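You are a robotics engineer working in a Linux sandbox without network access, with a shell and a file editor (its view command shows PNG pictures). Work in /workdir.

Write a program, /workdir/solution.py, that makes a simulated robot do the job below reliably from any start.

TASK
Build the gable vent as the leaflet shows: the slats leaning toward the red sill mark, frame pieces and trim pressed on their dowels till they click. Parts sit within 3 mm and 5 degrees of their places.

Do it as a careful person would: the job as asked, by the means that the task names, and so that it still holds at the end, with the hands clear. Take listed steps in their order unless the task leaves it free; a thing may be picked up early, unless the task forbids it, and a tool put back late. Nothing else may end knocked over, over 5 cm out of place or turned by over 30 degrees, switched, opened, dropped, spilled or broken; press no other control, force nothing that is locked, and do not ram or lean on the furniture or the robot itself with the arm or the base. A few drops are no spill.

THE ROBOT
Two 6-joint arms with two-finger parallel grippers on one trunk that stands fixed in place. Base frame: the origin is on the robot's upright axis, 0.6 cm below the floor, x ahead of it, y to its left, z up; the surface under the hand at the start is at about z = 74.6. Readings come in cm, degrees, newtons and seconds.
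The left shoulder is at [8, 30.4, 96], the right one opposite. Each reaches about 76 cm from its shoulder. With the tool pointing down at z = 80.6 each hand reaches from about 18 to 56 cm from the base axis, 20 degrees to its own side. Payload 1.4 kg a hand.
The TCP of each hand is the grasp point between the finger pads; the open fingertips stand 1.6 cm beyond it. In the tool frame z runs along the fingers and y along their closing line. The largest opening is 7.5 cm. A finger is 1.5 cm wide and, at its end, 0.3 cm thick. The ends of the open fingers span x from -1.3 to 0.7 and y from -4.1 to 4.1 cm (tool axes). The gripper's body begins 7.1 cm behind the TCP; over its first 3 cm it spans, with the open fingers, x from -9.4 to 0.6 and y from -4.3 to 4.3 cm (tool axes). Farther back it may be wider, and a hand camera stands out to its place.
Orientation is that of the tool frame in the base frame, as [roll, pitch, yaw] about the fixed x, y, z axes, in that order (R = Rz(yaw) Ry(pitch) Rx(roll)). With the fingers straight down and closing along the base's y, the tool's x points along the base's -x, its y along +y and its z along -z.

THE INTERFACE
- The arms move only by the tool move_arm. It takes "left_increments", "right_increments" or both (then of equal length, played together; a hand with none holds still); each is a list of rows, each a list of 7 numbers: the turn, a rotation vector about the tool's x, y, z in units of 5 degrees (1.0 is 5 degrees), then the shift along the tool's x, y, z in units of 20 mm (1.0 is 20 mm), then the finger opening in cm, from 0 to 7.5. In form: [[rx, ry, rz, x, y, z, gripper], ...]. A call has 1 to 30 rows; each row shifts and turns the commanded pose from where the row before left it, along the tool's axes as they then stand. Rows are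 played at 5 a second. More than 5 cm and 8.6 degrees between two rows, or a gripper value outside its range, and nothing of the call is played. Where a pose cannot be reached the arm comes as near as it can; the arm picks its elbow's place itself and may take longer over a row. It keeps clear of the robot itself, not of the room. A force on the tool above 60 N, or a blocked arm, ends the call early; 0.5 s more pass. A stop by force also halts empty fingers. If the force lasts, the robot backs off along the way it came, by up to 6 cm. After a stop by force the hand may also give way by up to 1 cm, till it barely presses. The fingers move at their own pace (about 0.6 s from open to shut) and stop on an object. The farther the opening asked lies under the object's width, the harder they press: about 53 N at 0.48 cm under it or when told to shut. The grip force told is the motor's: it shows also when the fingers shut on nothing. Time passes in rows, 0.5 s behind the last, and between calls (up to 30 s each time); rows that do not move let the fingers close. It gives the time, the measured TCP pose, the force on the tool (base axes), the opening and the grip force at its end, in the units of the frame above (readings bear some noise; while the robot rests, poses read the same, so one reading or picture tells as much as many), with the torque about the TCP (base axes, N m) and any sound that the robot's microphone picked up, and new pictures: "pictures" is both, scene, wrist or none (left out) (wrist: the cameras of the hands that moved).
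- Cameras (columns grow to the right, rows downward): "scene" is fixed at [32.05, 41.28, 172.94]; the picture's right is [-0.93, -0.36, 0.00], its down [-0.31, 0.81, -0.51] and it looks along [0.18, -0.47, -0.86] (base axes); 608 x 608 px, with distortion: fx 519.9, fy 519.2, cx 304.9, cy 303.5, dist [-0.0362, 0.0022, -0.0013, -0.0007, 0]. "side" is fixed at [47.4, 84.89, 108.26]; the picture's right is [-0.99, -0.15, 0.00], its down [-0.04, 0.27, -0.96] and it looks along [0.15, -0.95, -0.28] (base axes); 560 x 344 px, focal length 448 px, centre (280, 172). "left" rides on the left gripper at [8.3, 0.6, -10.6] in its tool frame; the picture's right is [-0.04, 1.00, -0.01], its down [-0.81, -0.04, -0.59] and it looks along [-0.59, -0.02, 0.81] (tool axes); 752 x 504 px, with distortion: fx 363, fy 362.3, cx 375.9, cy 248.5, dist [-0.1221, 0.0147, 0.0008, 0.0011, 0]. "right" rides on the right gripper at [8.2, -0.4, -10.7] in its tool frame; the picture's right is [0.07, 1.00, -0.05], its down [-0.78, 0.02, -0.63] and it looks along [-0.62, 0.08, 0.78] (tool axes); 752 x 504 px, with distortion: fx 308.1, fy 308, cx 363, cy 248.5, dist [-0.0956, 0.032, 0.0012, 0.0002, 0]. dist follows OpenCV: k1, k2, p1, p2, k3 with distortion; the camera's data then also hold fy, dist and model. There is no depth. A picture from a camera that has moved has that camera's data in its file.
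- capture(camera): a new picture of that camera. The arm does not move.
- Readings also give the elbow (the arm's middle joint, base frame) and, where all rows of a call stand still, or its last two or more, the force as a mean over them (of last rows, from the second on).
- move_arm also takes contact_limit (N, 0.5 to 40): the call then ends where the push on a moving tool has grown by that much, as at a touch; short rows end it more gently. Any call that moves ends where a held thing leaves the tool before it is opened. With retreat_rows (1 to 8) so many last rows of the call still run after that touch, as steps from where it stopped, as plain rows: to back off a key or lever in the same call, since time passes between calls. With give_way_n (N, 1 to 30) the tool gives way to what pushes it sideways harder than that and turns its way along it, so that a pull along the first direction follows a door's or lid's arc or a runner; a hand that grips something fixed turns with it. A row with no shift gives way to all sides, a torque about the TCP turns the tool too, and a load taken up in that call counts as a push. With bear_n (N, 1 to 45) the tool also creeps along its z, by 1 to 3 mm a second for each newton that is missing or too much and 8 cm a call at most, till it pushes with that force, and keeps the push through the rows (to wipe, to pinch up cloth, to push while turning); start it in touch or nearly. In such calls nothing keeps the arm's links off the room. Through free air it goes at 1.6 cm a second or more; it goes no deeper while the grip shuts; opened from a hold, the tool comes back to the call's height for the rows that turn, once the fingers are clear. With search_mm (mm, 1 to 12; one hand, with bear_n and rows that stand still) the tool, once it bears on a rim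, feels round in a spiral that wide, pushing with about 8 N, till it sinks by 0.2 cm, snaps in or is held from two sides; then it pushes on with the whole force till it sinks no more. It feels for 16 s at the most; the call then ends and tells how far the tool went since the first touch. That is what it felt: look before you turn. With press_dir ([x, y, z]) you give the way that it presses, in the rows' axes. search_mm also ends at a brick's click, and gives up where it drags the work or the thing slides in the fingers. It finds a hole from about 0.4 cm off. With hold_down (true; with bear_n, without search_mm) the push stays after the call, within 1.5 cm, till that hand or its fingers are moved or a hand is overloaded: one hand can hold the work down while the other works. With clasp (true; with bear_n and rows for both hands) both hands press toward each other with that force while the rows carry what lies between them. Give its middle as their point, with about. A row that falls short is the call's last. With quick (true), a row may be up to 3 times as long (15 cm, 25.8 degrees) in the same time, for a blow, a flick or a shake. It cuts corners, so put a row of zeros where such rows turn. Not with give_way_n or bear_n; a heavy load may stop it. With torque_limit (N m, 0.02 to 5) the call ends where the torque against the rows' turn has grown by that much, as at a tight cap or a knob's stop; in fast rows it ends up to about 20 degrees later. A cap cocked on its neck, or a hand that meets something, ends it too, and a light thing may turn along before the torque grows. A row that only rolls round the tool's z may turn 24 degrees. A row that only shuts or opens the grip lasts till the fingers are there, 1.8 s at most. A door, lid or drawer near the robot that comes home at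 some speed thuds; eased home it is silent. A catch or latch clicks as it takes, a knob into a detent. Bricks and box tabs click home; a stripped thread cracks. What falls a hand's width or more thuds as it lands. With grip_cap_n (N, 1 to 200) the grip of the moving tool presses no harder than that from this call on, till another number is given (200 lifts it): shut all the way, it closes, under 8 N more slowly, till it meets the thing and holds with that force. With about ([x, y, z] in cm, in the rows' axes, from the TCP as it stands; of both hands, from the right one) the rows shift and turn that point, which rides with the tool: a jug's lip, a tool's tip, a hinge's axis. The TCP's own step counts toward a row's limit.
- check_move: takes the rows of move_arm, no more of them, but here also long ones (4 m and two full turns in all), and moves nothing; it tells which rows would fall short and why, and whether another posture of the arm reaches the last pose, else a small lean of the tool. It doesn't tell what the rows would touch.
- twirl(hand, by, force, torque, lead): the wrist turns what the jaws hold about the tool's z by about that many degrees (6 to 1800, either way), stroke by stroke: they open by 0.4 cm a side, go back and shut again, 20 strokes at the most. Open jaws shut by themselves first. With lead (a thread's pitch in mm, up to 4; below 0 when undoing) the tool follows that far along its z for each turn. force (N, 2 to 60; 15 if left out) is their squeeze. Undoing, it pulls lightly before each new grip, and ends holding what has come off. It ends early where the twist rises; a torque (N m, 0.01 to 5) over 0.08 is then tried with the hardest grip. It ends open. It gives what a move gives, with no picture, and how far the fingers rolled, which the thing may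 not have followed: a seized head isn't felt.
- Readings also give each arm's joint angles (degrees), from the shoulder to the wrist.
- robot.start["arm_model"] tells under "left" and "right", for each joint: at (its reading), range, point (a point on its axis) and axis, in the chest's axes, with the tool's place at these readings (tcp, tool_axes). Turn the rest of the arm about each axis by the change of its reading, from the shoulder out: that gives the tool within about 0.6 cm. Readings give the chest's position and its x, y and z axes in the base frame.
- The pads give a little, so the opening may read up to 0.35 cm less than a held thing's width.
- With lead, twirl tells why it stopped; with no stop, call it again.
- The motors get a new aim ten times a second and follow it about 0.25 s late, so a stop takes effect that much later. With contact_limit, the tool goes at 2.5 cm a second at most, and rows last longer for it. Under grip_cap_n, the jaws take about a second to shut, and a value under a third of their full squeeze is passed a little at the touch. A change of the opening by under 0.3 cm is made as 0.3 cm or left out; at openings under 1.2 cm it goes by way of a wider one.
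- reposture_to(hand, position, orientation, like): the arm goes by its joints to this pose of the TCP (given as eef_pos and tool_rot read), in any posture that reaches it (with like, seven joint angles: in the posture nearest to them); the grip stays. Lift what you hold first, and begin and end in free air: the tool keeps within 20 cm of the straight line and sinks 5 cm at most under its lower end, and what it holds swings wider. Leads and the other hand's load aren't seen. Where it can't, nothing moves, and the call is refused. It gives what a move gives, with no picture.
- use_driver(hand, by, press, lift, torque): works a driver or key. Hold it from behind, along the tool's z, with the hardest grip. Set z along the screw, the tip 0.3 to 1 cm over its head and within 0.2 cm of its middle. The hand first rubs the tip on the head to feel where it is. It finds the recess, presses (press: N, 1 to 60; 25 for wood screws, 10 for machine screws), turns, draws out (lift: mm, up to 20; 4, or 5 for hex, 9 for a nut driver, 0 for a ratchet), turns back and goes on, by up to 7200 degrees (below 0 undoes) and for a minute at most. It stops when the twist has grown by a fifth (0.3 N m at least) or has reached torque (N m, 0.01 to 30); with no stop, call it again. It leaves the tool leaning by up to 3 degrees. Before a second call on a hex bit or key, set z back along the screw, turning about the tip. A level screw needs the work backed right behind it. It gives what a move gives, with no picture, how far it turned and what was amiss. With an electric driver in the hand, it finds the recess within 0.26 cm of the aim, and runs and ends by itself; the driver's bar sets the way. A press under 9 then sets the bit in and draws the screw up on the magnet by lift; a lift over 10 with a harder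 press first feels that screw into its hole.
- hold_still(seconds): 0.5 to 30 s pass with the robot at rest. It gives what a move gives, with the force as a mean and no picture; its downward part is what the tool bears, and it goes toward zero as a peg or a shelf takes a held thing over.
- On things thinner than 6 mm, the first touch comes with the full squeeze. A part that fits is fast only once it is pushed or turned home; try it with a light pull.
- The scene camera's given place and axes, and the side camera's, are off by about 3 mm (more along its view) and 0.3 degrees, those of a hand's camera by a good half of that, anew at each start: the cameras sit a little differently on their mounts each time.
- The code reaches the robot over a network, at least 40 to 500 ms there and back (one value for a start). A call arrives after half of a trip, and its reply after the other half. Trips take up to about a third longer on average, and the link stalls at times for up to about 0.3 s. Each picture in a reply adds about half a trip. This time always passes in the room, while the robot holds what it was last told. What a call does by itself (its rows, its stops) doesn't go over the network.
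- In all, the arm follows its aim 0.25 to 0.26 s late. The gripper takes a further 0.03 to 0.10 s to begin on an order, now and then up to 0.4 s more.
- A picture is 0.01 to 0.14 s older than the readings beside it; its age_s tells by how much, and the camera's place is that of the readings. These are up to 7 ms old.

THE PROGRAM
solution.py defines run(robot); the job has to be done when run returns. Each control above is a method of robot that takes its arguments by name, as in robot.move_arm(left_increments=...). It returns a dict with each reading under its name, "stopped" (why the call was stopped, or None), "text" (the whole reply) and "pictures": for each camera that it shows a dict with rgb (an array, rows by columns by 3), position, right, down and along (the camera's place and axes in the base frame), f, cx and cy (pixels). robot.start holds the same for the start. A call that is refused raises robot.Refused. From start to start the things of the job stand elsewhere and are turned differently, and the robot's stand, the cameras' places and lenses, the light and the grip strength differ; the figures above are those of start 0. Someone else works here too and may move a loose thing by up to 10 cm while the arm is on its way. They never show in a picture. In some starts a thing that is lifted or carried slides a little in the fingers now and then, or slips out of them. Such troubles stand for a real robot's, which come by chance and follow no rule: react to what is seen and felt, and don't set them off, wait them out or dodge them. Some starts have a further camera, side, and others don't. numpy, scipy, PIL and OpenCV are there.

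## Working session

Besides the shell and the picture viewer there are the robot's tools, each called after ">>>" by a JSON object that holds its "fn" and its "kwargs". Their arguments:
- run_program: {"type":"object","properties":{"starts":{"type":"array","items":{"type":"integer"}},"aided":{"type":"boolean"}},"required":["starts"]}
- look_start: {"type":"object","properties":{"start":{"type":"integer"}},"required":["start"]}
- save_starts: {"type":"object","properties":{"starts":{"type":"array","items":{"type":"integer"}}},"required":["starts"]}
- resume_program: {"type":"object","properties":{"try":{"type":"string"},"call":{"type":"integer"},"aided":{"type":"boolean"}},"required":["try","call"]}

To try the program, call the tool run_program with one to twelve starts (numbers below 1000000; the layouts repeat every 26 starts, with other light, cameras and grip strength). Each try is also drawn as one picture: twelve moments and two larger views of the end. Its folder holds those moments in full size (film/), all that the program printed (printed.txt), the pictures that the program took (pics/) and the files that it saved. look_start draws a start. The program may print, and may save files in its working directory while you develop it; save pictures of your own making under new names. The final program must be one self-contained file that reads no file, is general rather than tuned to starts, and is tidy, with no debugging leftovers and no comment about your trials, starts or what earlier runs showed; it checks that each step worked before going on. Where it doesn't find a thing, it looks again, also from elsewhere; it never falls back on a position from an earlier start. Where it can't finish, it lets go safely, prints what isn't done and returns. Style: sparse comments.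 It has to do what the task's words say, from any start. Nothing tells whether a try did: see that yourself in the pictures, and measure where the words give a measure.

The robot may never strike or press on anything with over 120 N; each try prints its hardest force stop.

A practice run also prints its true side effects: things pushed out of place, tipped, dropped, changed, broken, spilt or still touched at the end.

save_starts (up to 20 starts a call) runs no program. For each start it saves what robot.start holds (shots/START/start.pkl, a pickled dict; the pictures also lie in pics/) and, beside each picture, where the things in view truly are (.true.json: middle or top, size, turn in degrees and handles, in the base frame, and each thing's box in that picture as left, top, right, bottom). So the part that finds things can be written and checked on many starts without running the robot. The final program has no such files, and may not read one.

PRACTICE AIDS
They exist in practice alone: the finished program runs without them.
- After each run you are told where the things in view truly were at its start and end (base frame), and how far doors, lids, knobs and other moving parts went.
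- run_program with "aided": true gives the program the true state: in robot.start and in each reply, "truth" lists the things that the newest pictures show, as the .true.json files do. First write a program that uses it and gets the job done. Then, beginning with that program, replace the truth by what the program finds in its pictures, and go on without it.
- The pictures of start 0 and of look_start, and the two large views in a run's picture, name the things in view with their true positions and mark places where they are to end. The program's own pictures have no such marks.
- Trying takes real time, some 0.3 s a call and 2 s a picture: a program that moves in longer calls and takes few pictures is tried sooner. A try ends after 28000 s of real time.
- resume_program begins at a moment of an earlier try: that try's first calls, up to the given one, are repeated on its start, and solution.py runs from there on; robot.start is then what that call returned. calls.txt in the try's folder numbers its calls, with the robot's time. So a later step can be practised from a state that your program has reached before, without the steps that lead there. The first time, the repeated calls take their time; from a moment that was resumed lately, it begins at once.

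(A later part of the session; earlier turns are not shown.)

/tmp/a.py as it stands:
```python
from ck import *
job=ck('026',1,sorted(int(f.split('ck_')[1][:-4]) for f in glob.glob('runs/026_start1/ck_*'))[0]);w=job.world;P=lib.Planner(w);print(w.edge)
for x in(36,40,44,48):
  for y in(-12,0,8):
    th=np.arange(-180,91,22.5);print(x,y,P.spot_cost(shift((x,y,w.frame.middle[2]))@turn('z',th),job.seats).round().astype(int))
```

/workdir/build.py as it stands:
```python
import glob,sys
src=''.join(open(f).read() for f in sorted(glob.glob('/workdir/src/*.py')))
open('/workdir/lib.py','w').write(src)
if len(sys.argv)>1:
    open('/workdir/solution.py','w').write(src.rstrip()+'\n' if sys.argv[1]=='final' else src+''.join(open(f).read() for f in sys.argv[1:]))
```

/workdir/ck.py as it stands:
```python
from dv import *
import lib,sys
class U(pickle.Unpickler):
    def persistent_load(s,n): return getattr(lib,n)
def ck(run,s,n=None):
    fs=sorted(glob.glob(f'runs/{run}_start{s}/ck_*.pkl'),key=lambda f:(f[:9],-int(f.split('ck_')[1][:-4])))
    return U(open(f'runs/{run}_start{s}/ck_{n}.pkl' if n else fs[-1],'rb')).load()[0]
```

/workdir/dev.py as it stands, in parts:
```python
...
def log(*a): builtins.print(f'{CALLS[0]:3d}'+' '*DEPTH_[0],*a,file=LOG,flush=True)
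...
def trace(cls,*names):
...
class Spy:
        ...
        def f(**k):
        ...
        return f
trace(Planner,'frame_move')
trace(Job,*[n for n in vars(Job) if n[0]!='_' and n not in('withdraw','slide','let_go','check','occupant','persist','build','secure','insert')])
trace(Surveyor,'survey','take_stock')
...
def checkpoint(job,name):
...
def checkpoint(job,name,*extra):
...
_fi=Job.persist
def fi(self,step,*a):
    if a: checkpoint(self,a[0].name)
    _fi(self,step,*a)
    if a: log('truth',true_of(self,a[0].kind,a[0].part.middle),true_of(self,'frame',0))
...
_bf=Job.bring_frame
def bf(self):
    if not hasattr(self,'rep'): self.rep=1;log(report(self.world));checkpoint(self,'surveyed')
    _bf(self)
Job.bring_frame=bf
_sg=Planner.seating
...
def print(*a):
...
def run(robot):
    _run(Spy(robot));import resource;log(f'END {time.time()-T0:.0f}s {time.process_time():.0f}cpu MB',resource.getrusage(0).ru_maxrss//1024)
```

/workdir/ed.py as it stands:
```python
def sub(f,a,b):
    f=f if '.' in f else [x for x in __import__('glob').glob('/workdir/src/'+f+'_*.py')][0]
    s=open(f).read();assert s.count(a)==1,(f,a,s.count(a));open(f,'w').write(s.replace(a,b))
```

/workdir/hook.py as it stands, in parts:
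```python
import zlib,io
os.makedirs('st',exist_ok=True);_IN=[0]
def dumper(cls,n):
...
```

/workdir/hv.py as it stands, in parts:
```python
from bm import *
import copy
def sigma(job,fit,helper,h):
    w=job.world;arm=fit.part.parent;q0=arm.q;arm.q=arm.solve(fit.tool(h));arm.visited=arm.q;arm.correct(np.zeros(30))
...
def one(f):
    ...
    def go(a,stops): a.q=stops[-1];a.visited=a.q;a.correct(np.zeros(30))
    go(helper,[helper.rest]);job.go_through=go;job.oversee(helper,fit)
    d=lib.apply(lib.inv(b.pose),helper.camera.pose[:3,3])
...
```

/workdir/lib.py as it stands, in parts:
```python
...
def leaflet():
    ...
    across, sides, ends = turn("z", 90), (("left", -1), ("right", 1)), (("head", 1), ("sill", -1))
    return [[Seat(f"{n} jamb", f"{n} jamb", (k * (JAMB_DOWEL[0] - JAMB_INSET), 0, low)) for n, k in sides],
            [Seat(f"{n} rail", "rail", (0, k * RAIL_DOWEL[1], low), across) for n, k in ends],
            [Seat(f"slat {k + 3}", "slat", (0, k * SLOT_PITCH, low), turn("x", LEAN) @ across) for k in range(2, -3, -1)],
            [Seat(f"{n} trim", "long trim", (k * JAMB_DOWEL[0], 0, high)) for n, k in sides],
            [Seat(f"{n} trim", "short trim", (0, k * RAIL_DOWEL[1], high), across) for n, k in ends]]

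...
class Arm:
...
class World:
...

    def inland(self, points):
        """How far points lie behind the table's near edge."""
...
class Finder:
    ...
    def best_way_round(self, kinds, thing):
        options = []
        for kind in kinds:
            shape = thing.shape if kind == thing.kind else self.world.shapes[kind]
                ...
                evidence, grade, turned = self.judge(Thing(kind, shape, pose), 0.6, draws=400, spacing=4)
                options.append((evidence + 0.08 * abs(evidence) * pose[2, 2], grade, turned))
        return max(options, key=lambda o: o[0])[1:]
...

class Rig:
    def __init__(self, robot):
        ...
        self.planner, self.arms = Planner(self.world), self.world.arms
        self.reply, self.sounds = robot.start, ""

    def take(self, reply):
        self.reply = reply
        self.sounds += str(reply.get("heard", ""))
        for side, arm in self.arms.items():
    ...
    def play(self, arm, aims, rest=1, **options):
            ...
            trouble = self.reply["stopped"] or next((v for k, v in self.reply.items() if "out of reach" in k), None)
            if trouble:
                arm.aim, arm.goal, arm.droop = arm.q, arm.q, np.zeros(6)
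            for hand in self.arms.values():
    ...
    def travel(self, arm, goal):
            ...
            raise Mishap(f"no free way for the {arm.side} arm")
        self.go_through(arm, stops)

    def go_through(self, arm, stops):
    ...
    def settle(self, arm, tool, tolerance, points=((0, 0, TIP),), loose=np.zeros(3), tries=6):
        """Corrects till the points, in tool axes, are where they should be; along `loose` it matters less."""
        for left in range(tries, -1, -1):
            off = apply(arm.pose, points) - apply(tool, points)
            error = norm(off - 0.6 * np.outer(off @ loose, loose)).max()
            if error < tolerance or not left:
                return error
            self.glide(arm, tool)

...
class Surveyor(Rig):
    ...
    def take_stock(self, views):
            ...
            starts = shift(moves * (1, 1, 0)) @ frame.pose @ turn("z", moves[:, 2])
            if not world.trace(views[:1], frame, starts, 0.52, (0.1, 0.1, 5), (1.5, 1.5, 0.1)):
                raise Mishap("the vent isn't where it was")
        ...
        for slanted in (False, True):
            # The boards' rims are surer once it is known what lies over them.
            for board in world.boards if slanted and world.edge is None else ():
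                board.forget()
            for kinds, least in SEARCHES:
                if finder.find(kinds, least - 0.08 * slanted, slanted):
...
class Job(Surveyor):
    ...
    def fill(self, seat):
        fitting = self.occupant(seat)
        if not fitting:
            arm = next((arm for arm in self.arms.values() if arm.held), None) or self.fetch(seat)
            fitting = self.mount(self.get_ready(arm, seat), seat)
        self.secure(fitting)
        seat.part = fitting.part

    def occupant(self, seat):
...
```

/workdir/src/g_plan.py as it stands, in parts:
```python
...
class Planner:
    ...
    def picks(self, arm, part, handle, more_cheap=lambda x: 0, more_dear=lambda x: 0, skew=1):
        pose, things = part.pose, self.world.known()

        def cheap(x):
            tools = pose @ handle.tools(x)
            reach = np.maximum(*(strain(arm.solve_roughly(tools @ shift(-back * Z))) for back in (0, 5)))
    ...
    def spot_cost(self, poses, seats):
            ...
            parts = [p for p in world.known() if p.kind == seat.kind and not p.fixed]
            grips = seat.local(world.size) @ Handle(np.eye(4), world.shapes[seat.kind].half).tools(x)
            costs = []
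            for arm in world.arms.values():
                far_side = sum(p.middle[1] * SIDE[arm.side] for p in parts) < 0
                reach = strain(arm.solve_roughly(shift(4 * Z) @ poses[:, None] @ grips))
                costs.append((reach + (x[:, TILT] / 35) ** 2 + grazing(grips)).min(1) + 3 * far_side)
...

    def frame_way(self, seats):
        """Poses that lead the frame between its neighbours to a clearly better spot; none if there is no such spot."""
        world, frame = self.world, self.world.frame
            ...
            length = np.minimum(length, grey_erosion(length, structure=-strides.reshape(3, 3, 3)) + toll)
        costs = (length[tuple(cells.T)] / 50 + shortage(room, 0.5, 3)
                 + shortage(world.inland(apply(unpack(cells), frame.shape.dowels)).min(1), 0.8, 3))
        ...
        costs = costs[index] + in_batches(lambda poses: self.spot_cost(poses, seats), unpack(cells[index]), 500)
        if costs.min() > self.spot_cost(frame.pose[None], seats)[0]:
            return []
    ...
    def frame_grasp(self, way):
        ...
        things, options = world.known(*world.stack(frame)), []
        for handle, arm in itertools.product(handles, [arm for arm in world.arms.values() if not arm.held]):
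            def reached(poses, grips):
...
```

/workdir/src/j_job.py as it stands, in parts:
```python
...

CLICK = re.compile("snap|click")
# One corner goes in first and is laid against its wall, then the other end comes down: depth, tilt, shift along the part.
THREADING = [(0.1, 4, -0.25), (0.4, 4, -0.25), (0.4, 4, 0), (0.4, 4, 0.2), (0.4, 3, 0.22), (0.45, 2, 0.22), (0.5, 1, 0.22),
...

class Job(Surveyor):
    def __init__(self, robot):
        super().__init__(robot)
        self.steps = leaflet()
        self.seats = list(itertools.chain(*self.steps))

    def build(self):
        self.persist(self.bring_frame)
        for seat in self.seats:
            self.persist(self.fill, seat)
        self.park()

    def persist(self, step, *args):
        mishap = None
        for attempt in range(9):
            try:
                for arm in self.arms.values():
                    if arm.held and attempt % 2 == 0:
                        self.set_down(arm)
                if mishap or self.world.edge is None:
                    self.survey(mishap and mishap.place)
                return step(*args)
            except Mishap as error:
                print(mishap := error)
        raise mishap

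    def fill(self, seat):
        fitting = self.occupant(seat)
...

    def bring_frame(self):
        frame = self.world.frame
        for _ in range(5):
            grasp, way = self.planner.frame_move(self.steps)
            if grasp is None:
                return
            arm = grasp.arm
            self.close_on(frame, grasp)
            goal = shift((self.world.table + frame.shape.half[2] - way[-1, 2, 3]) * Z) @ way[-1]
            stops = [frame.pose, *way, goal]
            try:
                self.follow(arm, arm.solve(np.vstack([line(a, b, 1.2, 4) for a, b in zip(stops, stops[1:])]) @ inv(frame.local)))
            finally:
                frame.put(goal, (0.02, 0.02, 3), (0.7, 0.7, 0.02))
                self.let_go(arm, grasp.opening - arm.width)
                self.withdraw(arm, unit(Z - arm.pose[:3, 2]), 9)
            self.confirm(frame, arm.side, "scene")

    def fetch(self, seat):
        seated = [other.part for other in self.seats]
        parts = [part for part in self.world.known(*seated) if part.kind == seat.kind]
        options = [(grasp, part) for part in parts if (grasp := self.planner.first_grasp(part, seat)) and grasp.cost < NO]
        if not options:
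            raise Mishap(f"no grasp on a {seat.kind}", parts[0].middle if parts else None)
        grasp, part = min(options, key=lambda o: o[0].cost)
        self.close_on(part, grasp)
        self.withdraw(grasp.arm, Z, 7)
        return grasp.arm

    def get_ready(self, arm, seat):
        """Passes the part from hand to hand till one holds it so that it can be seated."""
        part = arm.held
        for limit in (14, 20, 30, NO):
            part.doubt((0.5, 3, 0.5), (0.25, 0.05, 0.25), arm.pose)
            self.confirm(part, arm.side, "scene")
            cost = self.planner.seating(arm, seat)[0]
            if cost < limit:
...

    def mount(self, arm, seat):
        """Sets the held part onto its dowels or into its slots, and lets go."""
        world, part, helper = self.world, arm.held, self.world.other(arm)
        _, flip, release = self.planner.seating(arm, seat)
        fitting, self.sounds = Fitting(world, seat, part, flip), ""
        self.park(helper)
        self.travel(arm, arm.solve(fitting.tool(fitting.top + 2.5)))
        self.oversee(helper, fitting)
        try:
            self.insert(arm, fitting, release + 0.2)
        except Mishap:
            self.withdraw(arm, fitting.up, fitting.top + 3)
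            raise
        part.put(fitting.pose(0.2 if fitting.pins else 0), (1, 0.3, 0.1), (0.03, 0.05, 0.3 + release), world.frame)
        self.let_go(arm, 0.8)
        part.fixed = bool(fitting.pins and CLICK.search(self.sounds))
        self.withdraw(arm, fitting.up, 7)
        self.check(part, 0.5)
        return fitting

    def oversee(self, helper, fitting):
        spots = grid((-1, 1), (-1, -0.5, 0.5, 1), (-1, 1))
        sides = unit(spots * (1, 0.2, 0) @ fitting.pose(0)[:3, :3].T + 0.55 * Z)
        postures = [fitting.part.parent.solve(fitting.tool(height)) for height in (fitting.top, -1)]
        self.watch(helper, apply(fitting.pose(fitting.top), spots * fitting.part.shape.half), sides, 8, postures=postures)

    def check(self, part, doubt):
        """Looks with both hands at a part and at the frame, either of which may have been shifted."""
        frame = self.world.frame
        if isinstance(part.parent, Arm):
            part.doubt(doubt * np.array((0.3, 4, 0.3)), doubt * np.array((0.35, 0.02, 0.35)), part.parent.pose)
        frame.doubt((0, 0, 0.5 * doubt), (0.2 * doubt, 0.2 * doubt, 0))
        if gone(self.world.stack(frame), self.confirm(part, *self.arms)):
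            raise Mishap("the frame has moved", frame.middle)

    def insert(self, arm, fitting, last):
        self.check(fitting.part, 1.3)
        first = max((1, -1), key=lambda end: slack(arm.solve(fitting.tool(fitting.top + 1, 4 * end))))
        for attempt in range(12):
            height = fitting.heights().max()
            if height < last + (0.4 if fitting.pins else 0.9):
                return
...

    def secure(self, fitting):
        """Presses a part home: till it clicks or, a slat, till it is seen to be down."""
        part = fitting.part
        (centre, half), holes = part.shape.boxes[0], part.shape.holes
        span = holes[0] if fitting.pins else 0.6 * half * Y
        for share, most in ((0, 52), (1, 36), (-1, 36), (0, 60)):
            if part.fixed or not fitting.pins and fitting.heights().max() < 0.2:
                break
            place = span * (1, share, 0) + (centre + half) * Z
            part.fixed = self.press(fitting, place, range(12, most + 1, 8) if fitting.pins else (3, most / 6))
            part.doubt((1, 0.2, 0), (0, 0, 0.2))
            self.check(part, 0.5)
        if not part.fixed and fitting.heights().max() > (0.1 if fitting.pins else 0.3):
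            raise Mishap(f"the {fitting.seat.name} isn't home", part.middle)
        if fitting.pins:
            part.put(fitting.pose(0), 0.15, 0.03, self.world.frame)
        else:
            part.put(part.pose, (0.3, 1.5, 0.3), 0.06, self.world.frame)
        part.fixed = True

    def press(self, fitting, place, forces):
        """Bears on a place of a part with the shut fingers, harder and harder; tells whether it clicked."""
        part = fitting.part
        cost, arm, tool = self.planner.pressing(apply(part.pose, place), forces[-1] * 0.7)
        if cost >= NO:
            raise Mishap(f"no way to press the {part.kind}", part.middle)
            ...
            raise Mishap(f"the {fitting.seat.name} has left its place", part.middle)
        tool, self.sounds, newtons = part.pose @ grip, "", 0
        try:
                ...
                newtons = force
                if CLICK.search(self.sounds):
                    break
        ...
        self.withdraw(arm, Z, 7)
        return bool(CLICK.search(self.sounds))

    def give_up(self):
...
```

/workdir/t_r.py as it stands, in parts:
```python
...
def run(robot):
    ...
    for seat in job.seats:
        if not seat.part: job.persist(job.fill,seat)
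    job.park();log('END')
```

```bash
cd /workdir && cat > /tmp/e.py <<'E'
from ed import sub
sub('g','''            grips = seat.local(world.size) @ Handle(np.eye(4), world.shapes[seat.kind].half).tools(x)
            costs = []
''','''            half, costs = world.shapes[seat.kind].half, []
            grips = seat.local(world.size) @ Handle(shift((2 * half[2] + 2) * Z), half).tools(x)
''')
sub('g','shift(4 * Z) @ poses[:, None] @ grips','shift(X) @ poses[:, None] @ grips')
sub('g','/ 50 + shortage(room','/ 25 + shortage(room')
E
python3 - </tmp/e.py; python3 build.py; timeout 300 python3 fm.py 026 0 1 2 3 4 5 6 7 2>&1 | tail -12; python3 - < /tmp/a.py | sed -n '2,7p'; ls runs/026_start5/ov | sed -n '1,12p' | tr '\n' ' '; grep -n 'close_on slat' runs/026_start2/log.txt | cut -c1-120
```

```text
0: (59,-15,-94)c132 [r c6 14/14 room0.8 1+3s] (39,-9,-12)c7
1: (57,0,-88)c147 [l c8 15/15 room1.3 1+2s] (39,-2,9)c8
2: (50,7,-6)c70 [l c5 7/7 room1.7 1+2s] (38,5,-6)c6
3: (52,-12,-169)c78 [r c5 15/15 room0.5 0+3s] (40,-15,-87)c9
4: (65,-3,172)c253 [r c18 29/35 room0.2 1+3s] (37,-1,44)c9
5: (60,-7,-79)c166 [r c5 14/14 room-0.0 1+3s] (42,-4,-12)c8
6: (54,1,95)c264 [l c5 20/20 room-1.6 0+2s] (38,0,5)c8
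7: (64,-13,0)c205 [r c5 11/11 room2.0 1+2s] (44,-12,-7)c10
36 -12 [13  9  8  9  7  8  8  8  9  8 10 12 57]
36 0 [14 11  8  7  8  6 11  5  7  7  9 13 35]
36 8 [15 14 11  8  9  9  8  8  8  8  9 16 44]
40 -12 [14 12  9  9  8 10  8  9  9 11 12 14 87]
40 0 [17 12  9  8 12 10 12  9  9  8 10 18 65]
40 8 [16 16 14 11 10  9  8  8  9 10 12 21 70]
004s.jpg 006s.jpg 009l.jpg 013r.jpg 017l.jpg 020l.jpg 023l.jpg 026l.jpg 030r.jpg 033r.jpg 036r.jpg 039r.jpg 270:304   close_on slat@[ 35 -24  78] G(r c2.6 [-0.3 -0.1  2.6  2.   1.2  0.   0. ])
299:339   close_on slat@[ 38 -23  78] G(r c2.6 [-0.2 -0.1  0.9  2.   1.1  0.   0. ])
328:374   close_on slat@[ 42 -23  78] G(r c2.9 [ 0.7  0.1 -0.8  1.6  0.9  0.  -0.1])
357:410   close_on slat@[ 45 -22  78] G(r c3.0 [-0.8  0.1  1.6  1.8  1.3 -0.  -0. ])
386:446   close_on slat@[ 49 -22  78] G(r c6.1 [ 0.5 -0.2 -4.9  1.1  1.3  0.   0. ])
```

```bash
cd /workdir && ls runs/026_start2/ov | grep -E '^(44|45)' | tr '\n' ' '; ./ov 026 2 2 1 450r 557r
```

```text
441l.jpg 441r.jpg 446l.jpg 446r.jpg 451r.jpg 451s.jpg 458r.jpg 458s.jpg no 450r
no 557rTraceback (most recent call last):
  File "/workdir/mont.py", line 13, in <module>
    if __name__=='__main__': mont(sys.argv[3:],'/workdir/v/m.png',int(sys.argv[1]),float(sys.argv[2]))
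                             ~~~~^^^^^^^^^^^^^^^^^^^^^^^^^^^^^^^^^^^^^^^^^^^^^^^^^^^^^^^^^^^^^^^^^^^^^
  File "/workdir/mont.py", line 9, in mont
    H=max(i.shape[0] for i in ims);W=max(i.shape[1] for i in ims);n=-(-len(ims)//cols)
ValueError: max() iterable argument is empty
```

View /workdir/v/m.png

```text
The path /workdir/v/m.png does not exist. Please provide a valid path.
```

```bash
cd /workdir && ./ov 026 2 2 1 451r 558r
```

```text
(no output)
```

View /workdir/v/m.png

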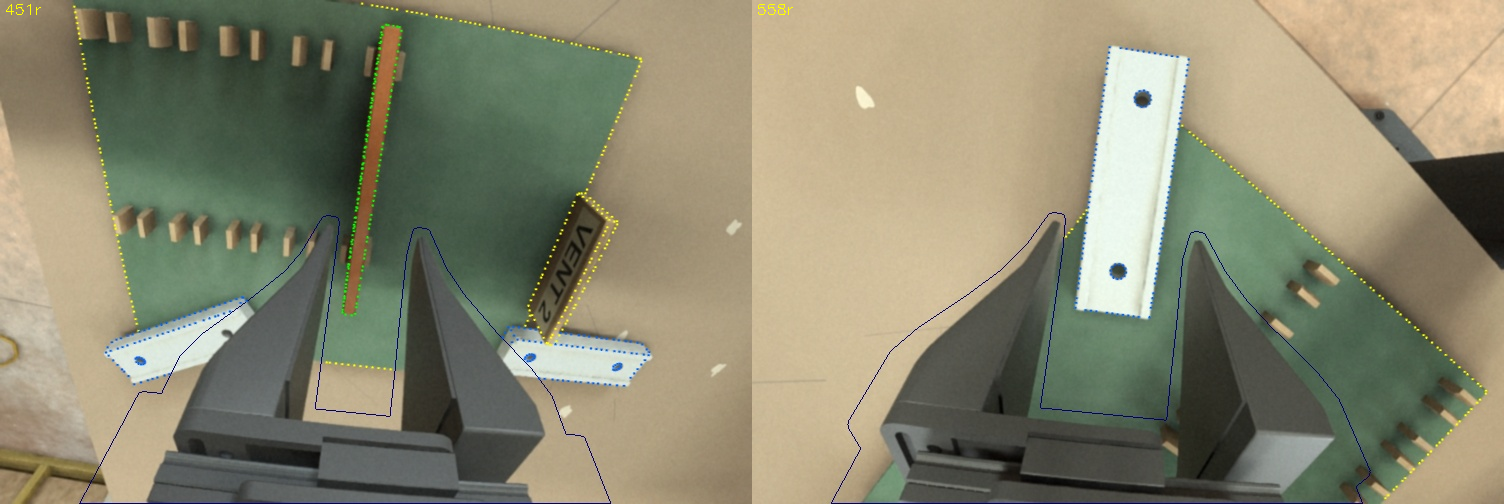

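```bash
cd /workdir && cat > /tmp/e.py <<'E'
from ed import sub
s=open('src/j_job.py').read()
def rep(a,b,new):
    global s
    i=s.index(a);j=s.index(b,i);s=s[:i]+new+s[j:]
rep('class Job','    def fill','''class Job(Surveyor):
    def __init__(self, robot):
        super().__init__(robot)
        self.seats = leaflet()

    def build(self):
        for seat in self.seats:
            self.persist(seat)
        self.park()

    def persist(self, seat):
        mishap, self.clicked = None, False
        for attempt in range(12):
            try:
                for arm in self.arms.values():
                    if arm.held and attempt % 2 == 0:
                        self.set_down(arm)
                if mishap or self.world.edge is None:
                    self.survey(mishap and mishap.place)
                    self.bring_frame()
                return self.fill(seat)
            except Mishap as error:
                print(mishap := error)
        raise mishap

''')
rep('    def bring_frame','    def get_ready','''    def bring_frame(self):
        """Slides the frame to where the hands reach the seats that are left."""
        world, frame, seats = self.world, self.world.frame, [seat for seat in self.seats if not seat.part]
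        for _ in range(0 if any(arm.held for arm in self.arms.values()) else 6):
            way = self.planner.frame_way(seats, 0.5 if len(world.stack(frame)) == 1 else 4)
            grasp, way = self.planner.frame_grasp(way) if len(way) > 1 else (None, way)
            if not grasp:
                return
            arm, tight = grasp.arm, self.planner.side_room(way[1:]).min() < 0
            self.close_on(frame, grasp)
            goal = shift((world.table + frame.shape.half[2] - way[-1, 2, 3]) * Z) @ way[-1]
            stops = [frame.pose, *way[1:]]
            try:
                self.follow(arm, arm.solve(np.vstack([line(a, b, 1.2, 4) for a, b in zip(stops, stops[1:])]) @ inv(frame.local)))
            finally:
                frame.put(goal, (0.02, 0.02, 3), (0.7, 0.7, 0.02))
                self.let_go(arm, grasp.opening - arm.width)
                self.withdraw(arm, unit(Z - arm.pose[:3, 2]), 9)
                for body in world.known(*world.stack(frame)) if tight else ():
                    body.doubt((0, 0, 2), (0.7, 0.7, 0), np.eye(4))
            self.confirm(frame, arm.side, "scene")
            if tight:
                self.survey()

    def fetch(self, seat):
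        parts = [part for part in self.world.known() if part.kind == seat.kind and not part.fixed]
        parts = [part for part in parts if self.world.over_frame(part)] or parts
        options = [(grasp, part) for part in parts if (grasp := self.planner.first_grasp(part, seat)) and grasp.cost < NO]
        if not options:
            raise Mishap(f"no grasp on a {seat.kind}", parts[0].middle if parts else None)
        grasp, part = min(options, key=lambda o: o[0].cost)
        self.close_on(part, grasp)
        self.withdraw(grasp.arm, Z, 7)
        return grasp.arm

''')
rep('    def mount','    def check','''    def mount(self, arm, seat):
        """Sets the held part onto its dowels or into its slots, and lets go."""
        world, part = self.world, arm.held
        _, flip, release = self.planner.seating(arm, seat)
        fitting, self.clicked = Fitting(world, seat, part, flip), False
        self.park(world.other(arm))
        self.travel(arm, arm.solve(fitting.tool(fitting.top + 2.5)))
        try:
            self.insert(arm, fitting, release + 0.2)
        except Mishap:
            if not self.clicked:
                self.back_out(arm, fitting)
                raise
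        part.put(fitting.pose(0.2 if fitting.pins else 0), (1, 0.3, 0.1), (0.03, 0.05, 0.3 + release), world.frame)
        self.let_go(arm, 0.8)
        self.withdraw(arm, fitting.up, 7)
        self.check(part, 0.5)
        return fitting

    def back_out(self, arm, fitting):
        """Lifts the part out, rocking it so that the frame doesn't come along."""
        heights = np.arange(0.3, min(fitting.top, 4), 0.3)
        tools = shift(np.outer(heights, fitting.up)) @ arm.pose @ turn("y", 4 * np.sin(3 * heights))
        if arm.held and arm.touching and slack(arm.solve(tools)).min() > 0:
            self.push(arm, tools, np.zeros((len(tools), 3)), Z)
        self.withdraw(arm, fitting.up, 6)

    def oversee(self, helper, part, pose, seen=0, postures=()):
        """Brings the free hand's camera to where it sees a side of a part that will be at this pose."""
        spots = grid((-1, 1), (-1, -0.5, 0.5, 1), (-1, 1))
        sides = unit(spots * (1, 0.2, 0) @ pose[:3, :3].T + 0.55 * Z)
        shown = sides[:, 2] > 0.2
        return self.watch(helper, apply(pose, spots[shown] * part.shape.half), sides[shown], 8, seen, postures)

''')
rep('    def secure','    def press','''    def secure(self, fitting):
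        """Presses a part home: till it clicks or, a slat, till it is seen to be down."""
        part, frame = fitting.part, self.world.frame
        (centre, half), holes = part.shape.boxes[0], part.shape.holes
        span = holes[0] if fitting.pins else 0.6 * half * Y
        for share, most in ((0, 52), (1, 36), (-1, 36), (0, 60)):
            if self.clicked if fitting.pins else fitting.heights().max() < 0.2:
                break
            place = span * (1, share, 0) + (centre + half) * Z
            self.press(fitting, place, range(12, most + 1, 8) if fitting.pins else (3, most / 6))
            part.doubt((1, 0.2, 0), (0, 0, 0.2))
            self.check(part, 0.5)
        if not fitting.pins:
            if fitting.heights().max() > 0.5:
                raise Mishap(f"{fitting.seat.name} isn't down", part.middle)
            part.put(fitting.pose(0), (0.3, 2, 0.3), 0.08, frame)
        elif self.clicked:
            part.put(fitting.pose(0), 0.15, 0.03, frame)
        else:
            if "trim" in part.kind:  # its two faces look much alike, and it only clicks with the beads up
                part.put(part.pose @ turn("y", 180), 1, 0.1)
            raise Mishap(f"the {fitting.seat.name} didn't click", part.middle)
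        part.fixed = True

''')
open('src/j_job.py','w').write(s)
sub('j','''        self.check(fitting.part, 1.3)
''','''        postures, seen = [arm.solve(fitting.tool(height)) for height in (fitting.top, -1)], 0
''')
sub('j','''        for attempt in range(12):
            height = fitting.heights().max()
            if height < last''','''        for attempt in range(10):
            if attempt % 5 == 0:
                seen = self.oversee(self.world.other(arm), fitting.part, fitting.pose(fitting.top), seen, postures)
                self.check(fitting.part, 1.3)
            height = fitting.heights().max()
            if self.clicked or height < last''')
sub('j','''harder and harder; tells whether it clicked."""''','''harder and harder."""''')
sub('j','''        tool, self.sounds, newtons = part.pose @ grip, "", 0''','''        tool, newtons = part.pose @ grip, 0''')
sub('j','''                if CLICK.search(self.sounds):''','''                if self.clicked:''')
sub('j','''        return bool(CLICK.search(self.sounds))
''','''        if not self.clicked:
            self.oversee(self.world.other(arm), part, part.pose)
''')
sub('j','''CLICK = re.compile("snap|click")
''','')
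sub('a','import re\n','')
sub('h','''self.reply, self.sounds = robot.start, ""''','''self.reply, self.clicked = robot.start, False''')
sub('h','''        self.sounds += str(reply.get("heard", ""))''','''        self.clicked |= any(sound in str(reply.get("heard")) for sound in ("snap", "click"))''')
sub('h','''            if trouble:
                raise Mishap(f"the {arm.side} arm was stopped''','''            if trouble:
                raise Halt(f"the {arm.side} arm was stopped''')
sub('h','''class Rig:''','''class Halt(Mishap):
    """The robot ended a move early."""


class Rig:''')
sub('h','''        self.go_through(arm, stops)
        return better''','''        with contextlib.suppress(Halt):
            self.go_through(arm, stops)
        return better''')
sub('a','import copy\n','import contextlib\nimport copy\n')
sub('h','''        for left in range(tries, -1, -1):
''','''        droop = arm.droop
        for k in range(tries + 1):
''')
sub('h','''            if error < tolerance or not left:
                return error
''','''            blocked = k > 2 and error > 0.4
            if blocked:
                arm.droop = droop
            if blocked or error < tolerance or k == tries:
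                return error
''')
sub('b','''    return [[Seat(f"{n} jamb", f"{n} jamb", (k * (JAMB_DOWEL[0] - JAMB_INSET), 0, low)) for n, k in sides],
            [Seat(f"{n} rail", "rail", (0, k * RAIL_DOWEL[1], low), across) for n, k in ends],
            [Seat(f"slat {k + 3}", "slat", (0, k * SLOT_PITCH, low), turn("x", LEAN) @ across) for k in range(2, -3, -1)],
            [Seat(f"{n} trim", "long trim", (k * JAMB_DOWEL[0], 0, high)) for n, k in sides],
            [Seat(f"{n} trim", "short trim", (0, k * RAIL_DOWEL[1], high), across) for n, k in ends]]''','''    return [*(Seat(f"{n} jamb", f"{n} jamb", (k * (JAMB_DOWEL[0] - JAMB_INSET), 0, low)) for n, k in sides),
            *(Seat(f"{n} rail", "rail", (0, k * RAIL_DOWEL[1], low), across) for n, k in ends),
            *(Seat(f"slat {k + 3}", "slat", (0, k * SLOT_PITCH, low), turn("x", LEAN) @ across) for k in range(2, -3, -1)),
            *(Seat(f"{n} trim", "long trim", (k * JAMB_DOWEL[0], 0, high)) for n, k in sides),
            *(Seat(f"{n} trim", "short trim", (0, k * RAIL_DOWEL[1], high), across) for n, k in ends)]''')
sub('g','''    def frame_way(self, seats):
        """Poses that lead the frame between its neighbours to a clearly better spot; none if there is no such spot."""''','''    def frame_way(self, seats, margin):
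        """Poses that lead the frame between its neighbours to a spot that is better by a margin, if there is one."""''')
sub('g','if costs.min() > self.spot_cost','if costs.min() + margin > self.spot_cost')
sub('g','[arm for arm in world.arms.values() if not arm.held]):','world.arms.values()):')
sub('g','''        pose, things = part.pose, self.world.known()
''','''        pose, things = part.pose, self.world.known()
        if part.kind == "slat" and abs(pose[2, 2]) > 0.9:  # a skew grip would wedge it in its rack
            skew = 0
''')
sub('e','''    def inland(''','''    def over_frame(self, part):
        return (abs(apply(inv(self.frame.pose) @ part.pose, part.shape.hull)) < self.frame.shape.half - 1)[:, :2].all(1).any()

    def inland(''')
sub('f','''        options = []
        for kind in kinds:''','''        options, upright = [], 0.3 if self.world.edge is None else 0.08  # parts are laid out upright, but fall any way
        for kind in kinds:''')
sub('f','evidence + 0.08 * abs','evidence + upright * abs')
sub('i','''            if not world.trace(views[:1], frame, starts, 0.52, (0.1, 0.1, 5), (1.5, 1.5, 0.1)):''','''            if not any(world.trace([view], frame, starts, 0.52, (0.1, 0.1, 5), (1.5, 1.5, 0.1)) for view in views[:4]):''')
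sub('i','''            # The boards' rims are surer once it is known what lies over them.
            for board in world.boards if slanted and world.edge is None else ():
                board.forget()
''','')
sub('dev.py',"trace(Planner,'frame_move')","trace(Planner,'frame_grasp')")
sub('dev.py',"'secure','insert')","'secure','insert','oversee')")
sub('dev.py','''def fi(self,step,*a):''','''def fi(self,*a):''')
sub('dev.py','''    if a: checkpoint(self,a[0].name)
    _fi(self,step,*a)''','''    if self.world.edge is not None: checkpoint(self,a[0].name)
    _fi(self,*a)''')
sub('dev.py','''    _bf(self)
''','''    _bf(self);f=self.world.frame;log('FRAME',f'{f.middle[0]:.0f},{f.middle[1]:.0f},{heading(f.pose[:2,0]):.0f}')
''')
sub('lb',"    elif w[1]=='offs'","    elif w[1]=='FRAME': o+='('+w[2]+')'\n    elif w[1]=='offs'")
sub('t_r.py','job.persist(job.fill,seat)','job.persist(seat)')
sub('t_r.py','    for seat','    if not job.seats[0].part: job.bring_frame()\n    for seat')
sub('hv.py','job.oversee(helper,fit)','job.oversee(helper,b,fit.pose(fit.top),0,[arm.solve(fit.tool(h)) for h in(fit.top,-1)])')
E
python3 - </tmp/e.py; python3 build.py dev.py hook.py; python3 hv.py 'runs/026_*' 2>&1 | tail -5; python3 smoke.py | tail -4
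```

```text
    return self._map_async(func, iterable, mapstar, chunksize).get()
           ~~~~~~~~~~~~~~~~~~~~~~~~~~~~~~~~~~~~~~~~~~~~~~~~~~~~~~~^^
    raise self._value
TypeError: Job.oversee() missing 1 required positional argument: 'pose'
 12  PRINT enough
 12  PRINT enough
 12 PRINT Not done: left jamb, right jamb, head rail, sill rail, slat 5, slat 4, slat 3, slat 2, slat 1, left trim, right trim, head trim, sill trim
 12 END 1s 1cpu MB 154Traceback (most recent call last):
  File "<stdin>", line 218, in <module>
  File "/workdir/ed.py", line 2, in sub
    f=f if '.' in f else [x for x in __import__('glob').glob('/workdir/src/'+f+'_*.py')][0]
                         ~~~~~~~~~~~~~~~~~~~~~~~~~~~~~~~~~~~~~~~~~~~~~~~~~~~~~~~~~~~~~~~^^^
IndexError: list index out of range
```

```bash
cd /workdir && cat > /tmp/e.py <<'E'
from ed import sub
sub('./lb',"    elif w[1]=='offs'","    elif w[1]=='FRAME': o+='('+w[2]+')'\n    elif w[1]=='offs'")
sub('t_r.py','job.persist(job.fill,seat)','job.persist(seat)')
sub('t_r.py','    for seat','    if not job.seats[0].part: job.bring_frame()\n    for seat')
sub('hv.py','job.oversee(helper,fit)','job.oversee(helper,b,fit.pose(fit.top),0,[arm.solve(fit.tool(h)) for h in(fit.top,-1)])')
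sub('j','''        fitting = self.occupant(seat)
        if not fitting:
            arm = next((arm for arm in self.arms.values() if arm.held), None) or self.fetch(seat)
            fitting = self.mount(self.get_ready(arm, seat), seat)
        self.secure(fitting)
        seat.part = fitting.part
''','''        if not seat.part:
            holder = next((arm for arm in self.arms.values() if arm.held), None)
            self.secure(self.occupant(seat) or self.mount(self.get_ready(holder or self.fetch(seat), seat), seat))
        self.check(seat.part, 0.5)
''')
sub('j','''        self.check(part, 0.5)
        return fitting''','''        return fitting''')
sub('j','''        for share, most in ((0, 52), (1, 36), (-1, 36), (0, 60)):
            if self.clicked if fitting.pins else fitting.heights().max() < 0.2:
                break
            place = span * (1, share, 0) + (centre + half) * Z
            self.press(fitting, place, range(12, most + 1, 8) if fitting.pins else (3, most / 6))
            part.doubt((1, 0.2, 0), (0, 0, 0.2))
            self.check(part, 0.5)
''','''        presses = [(0, 52), (1, 36), (-1, 36), (0, 60)]
        while not self.clicked:
            self.check(part, 0.5)
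            if not presses or not fitting.pins and fitting.heights().max() < 0.25:
                break
            share, most = presses.pop(0)
            place = span * (1, share, 0) + (centre + half) * Z
            self.press(fitting, place, range(12, most + 1, 8) if fitting.pins else (3, most / 6))
            part.doubt((1, 0.2, 0), (0, 0, 0.2))
''')
sub('j','''        part.fixed = True
''','''        part.fixed, fitting.seat.part = True, part
''')
E
python3 - </tmp/e.py; python3 build.py dev.py hook.py; python3 hv.py 'runs/026_*' 2>&1 | tail -5; python3 smoke.py | tail -2
```

```text
jamb        12 [ 0.02  0.03  0.02  0.03 30.47  0.92] [0.04 0.07 0.04 0.07]
rail        13 [ 0.03  0.04  0.03  0.04 28.69  0.91] [0.05 0.1  0.07 0.13]
slat        32 [ 0.03  0.03  0.04  0.04 27.09  0.85] [0.16 0.46 0.26 0.58]
long trim   10 [ 0.04  0.03  0.04  0.03 32.71  0.94] [0.05 0.05 0.05 0.05]
short trim  10 [ 0.03  0.03  0.03  0.03 27.23  0.96] [0.04 0.11 0.04 0.11]
 12 PRINT Not done: left jamb, right jamb, head rail, sill rail, slat 5, slat 4, slat 3, slat 2, slat 1, left trim, right trim, head trim, sill trim
 12 END 1s 1cpu MB 154
```

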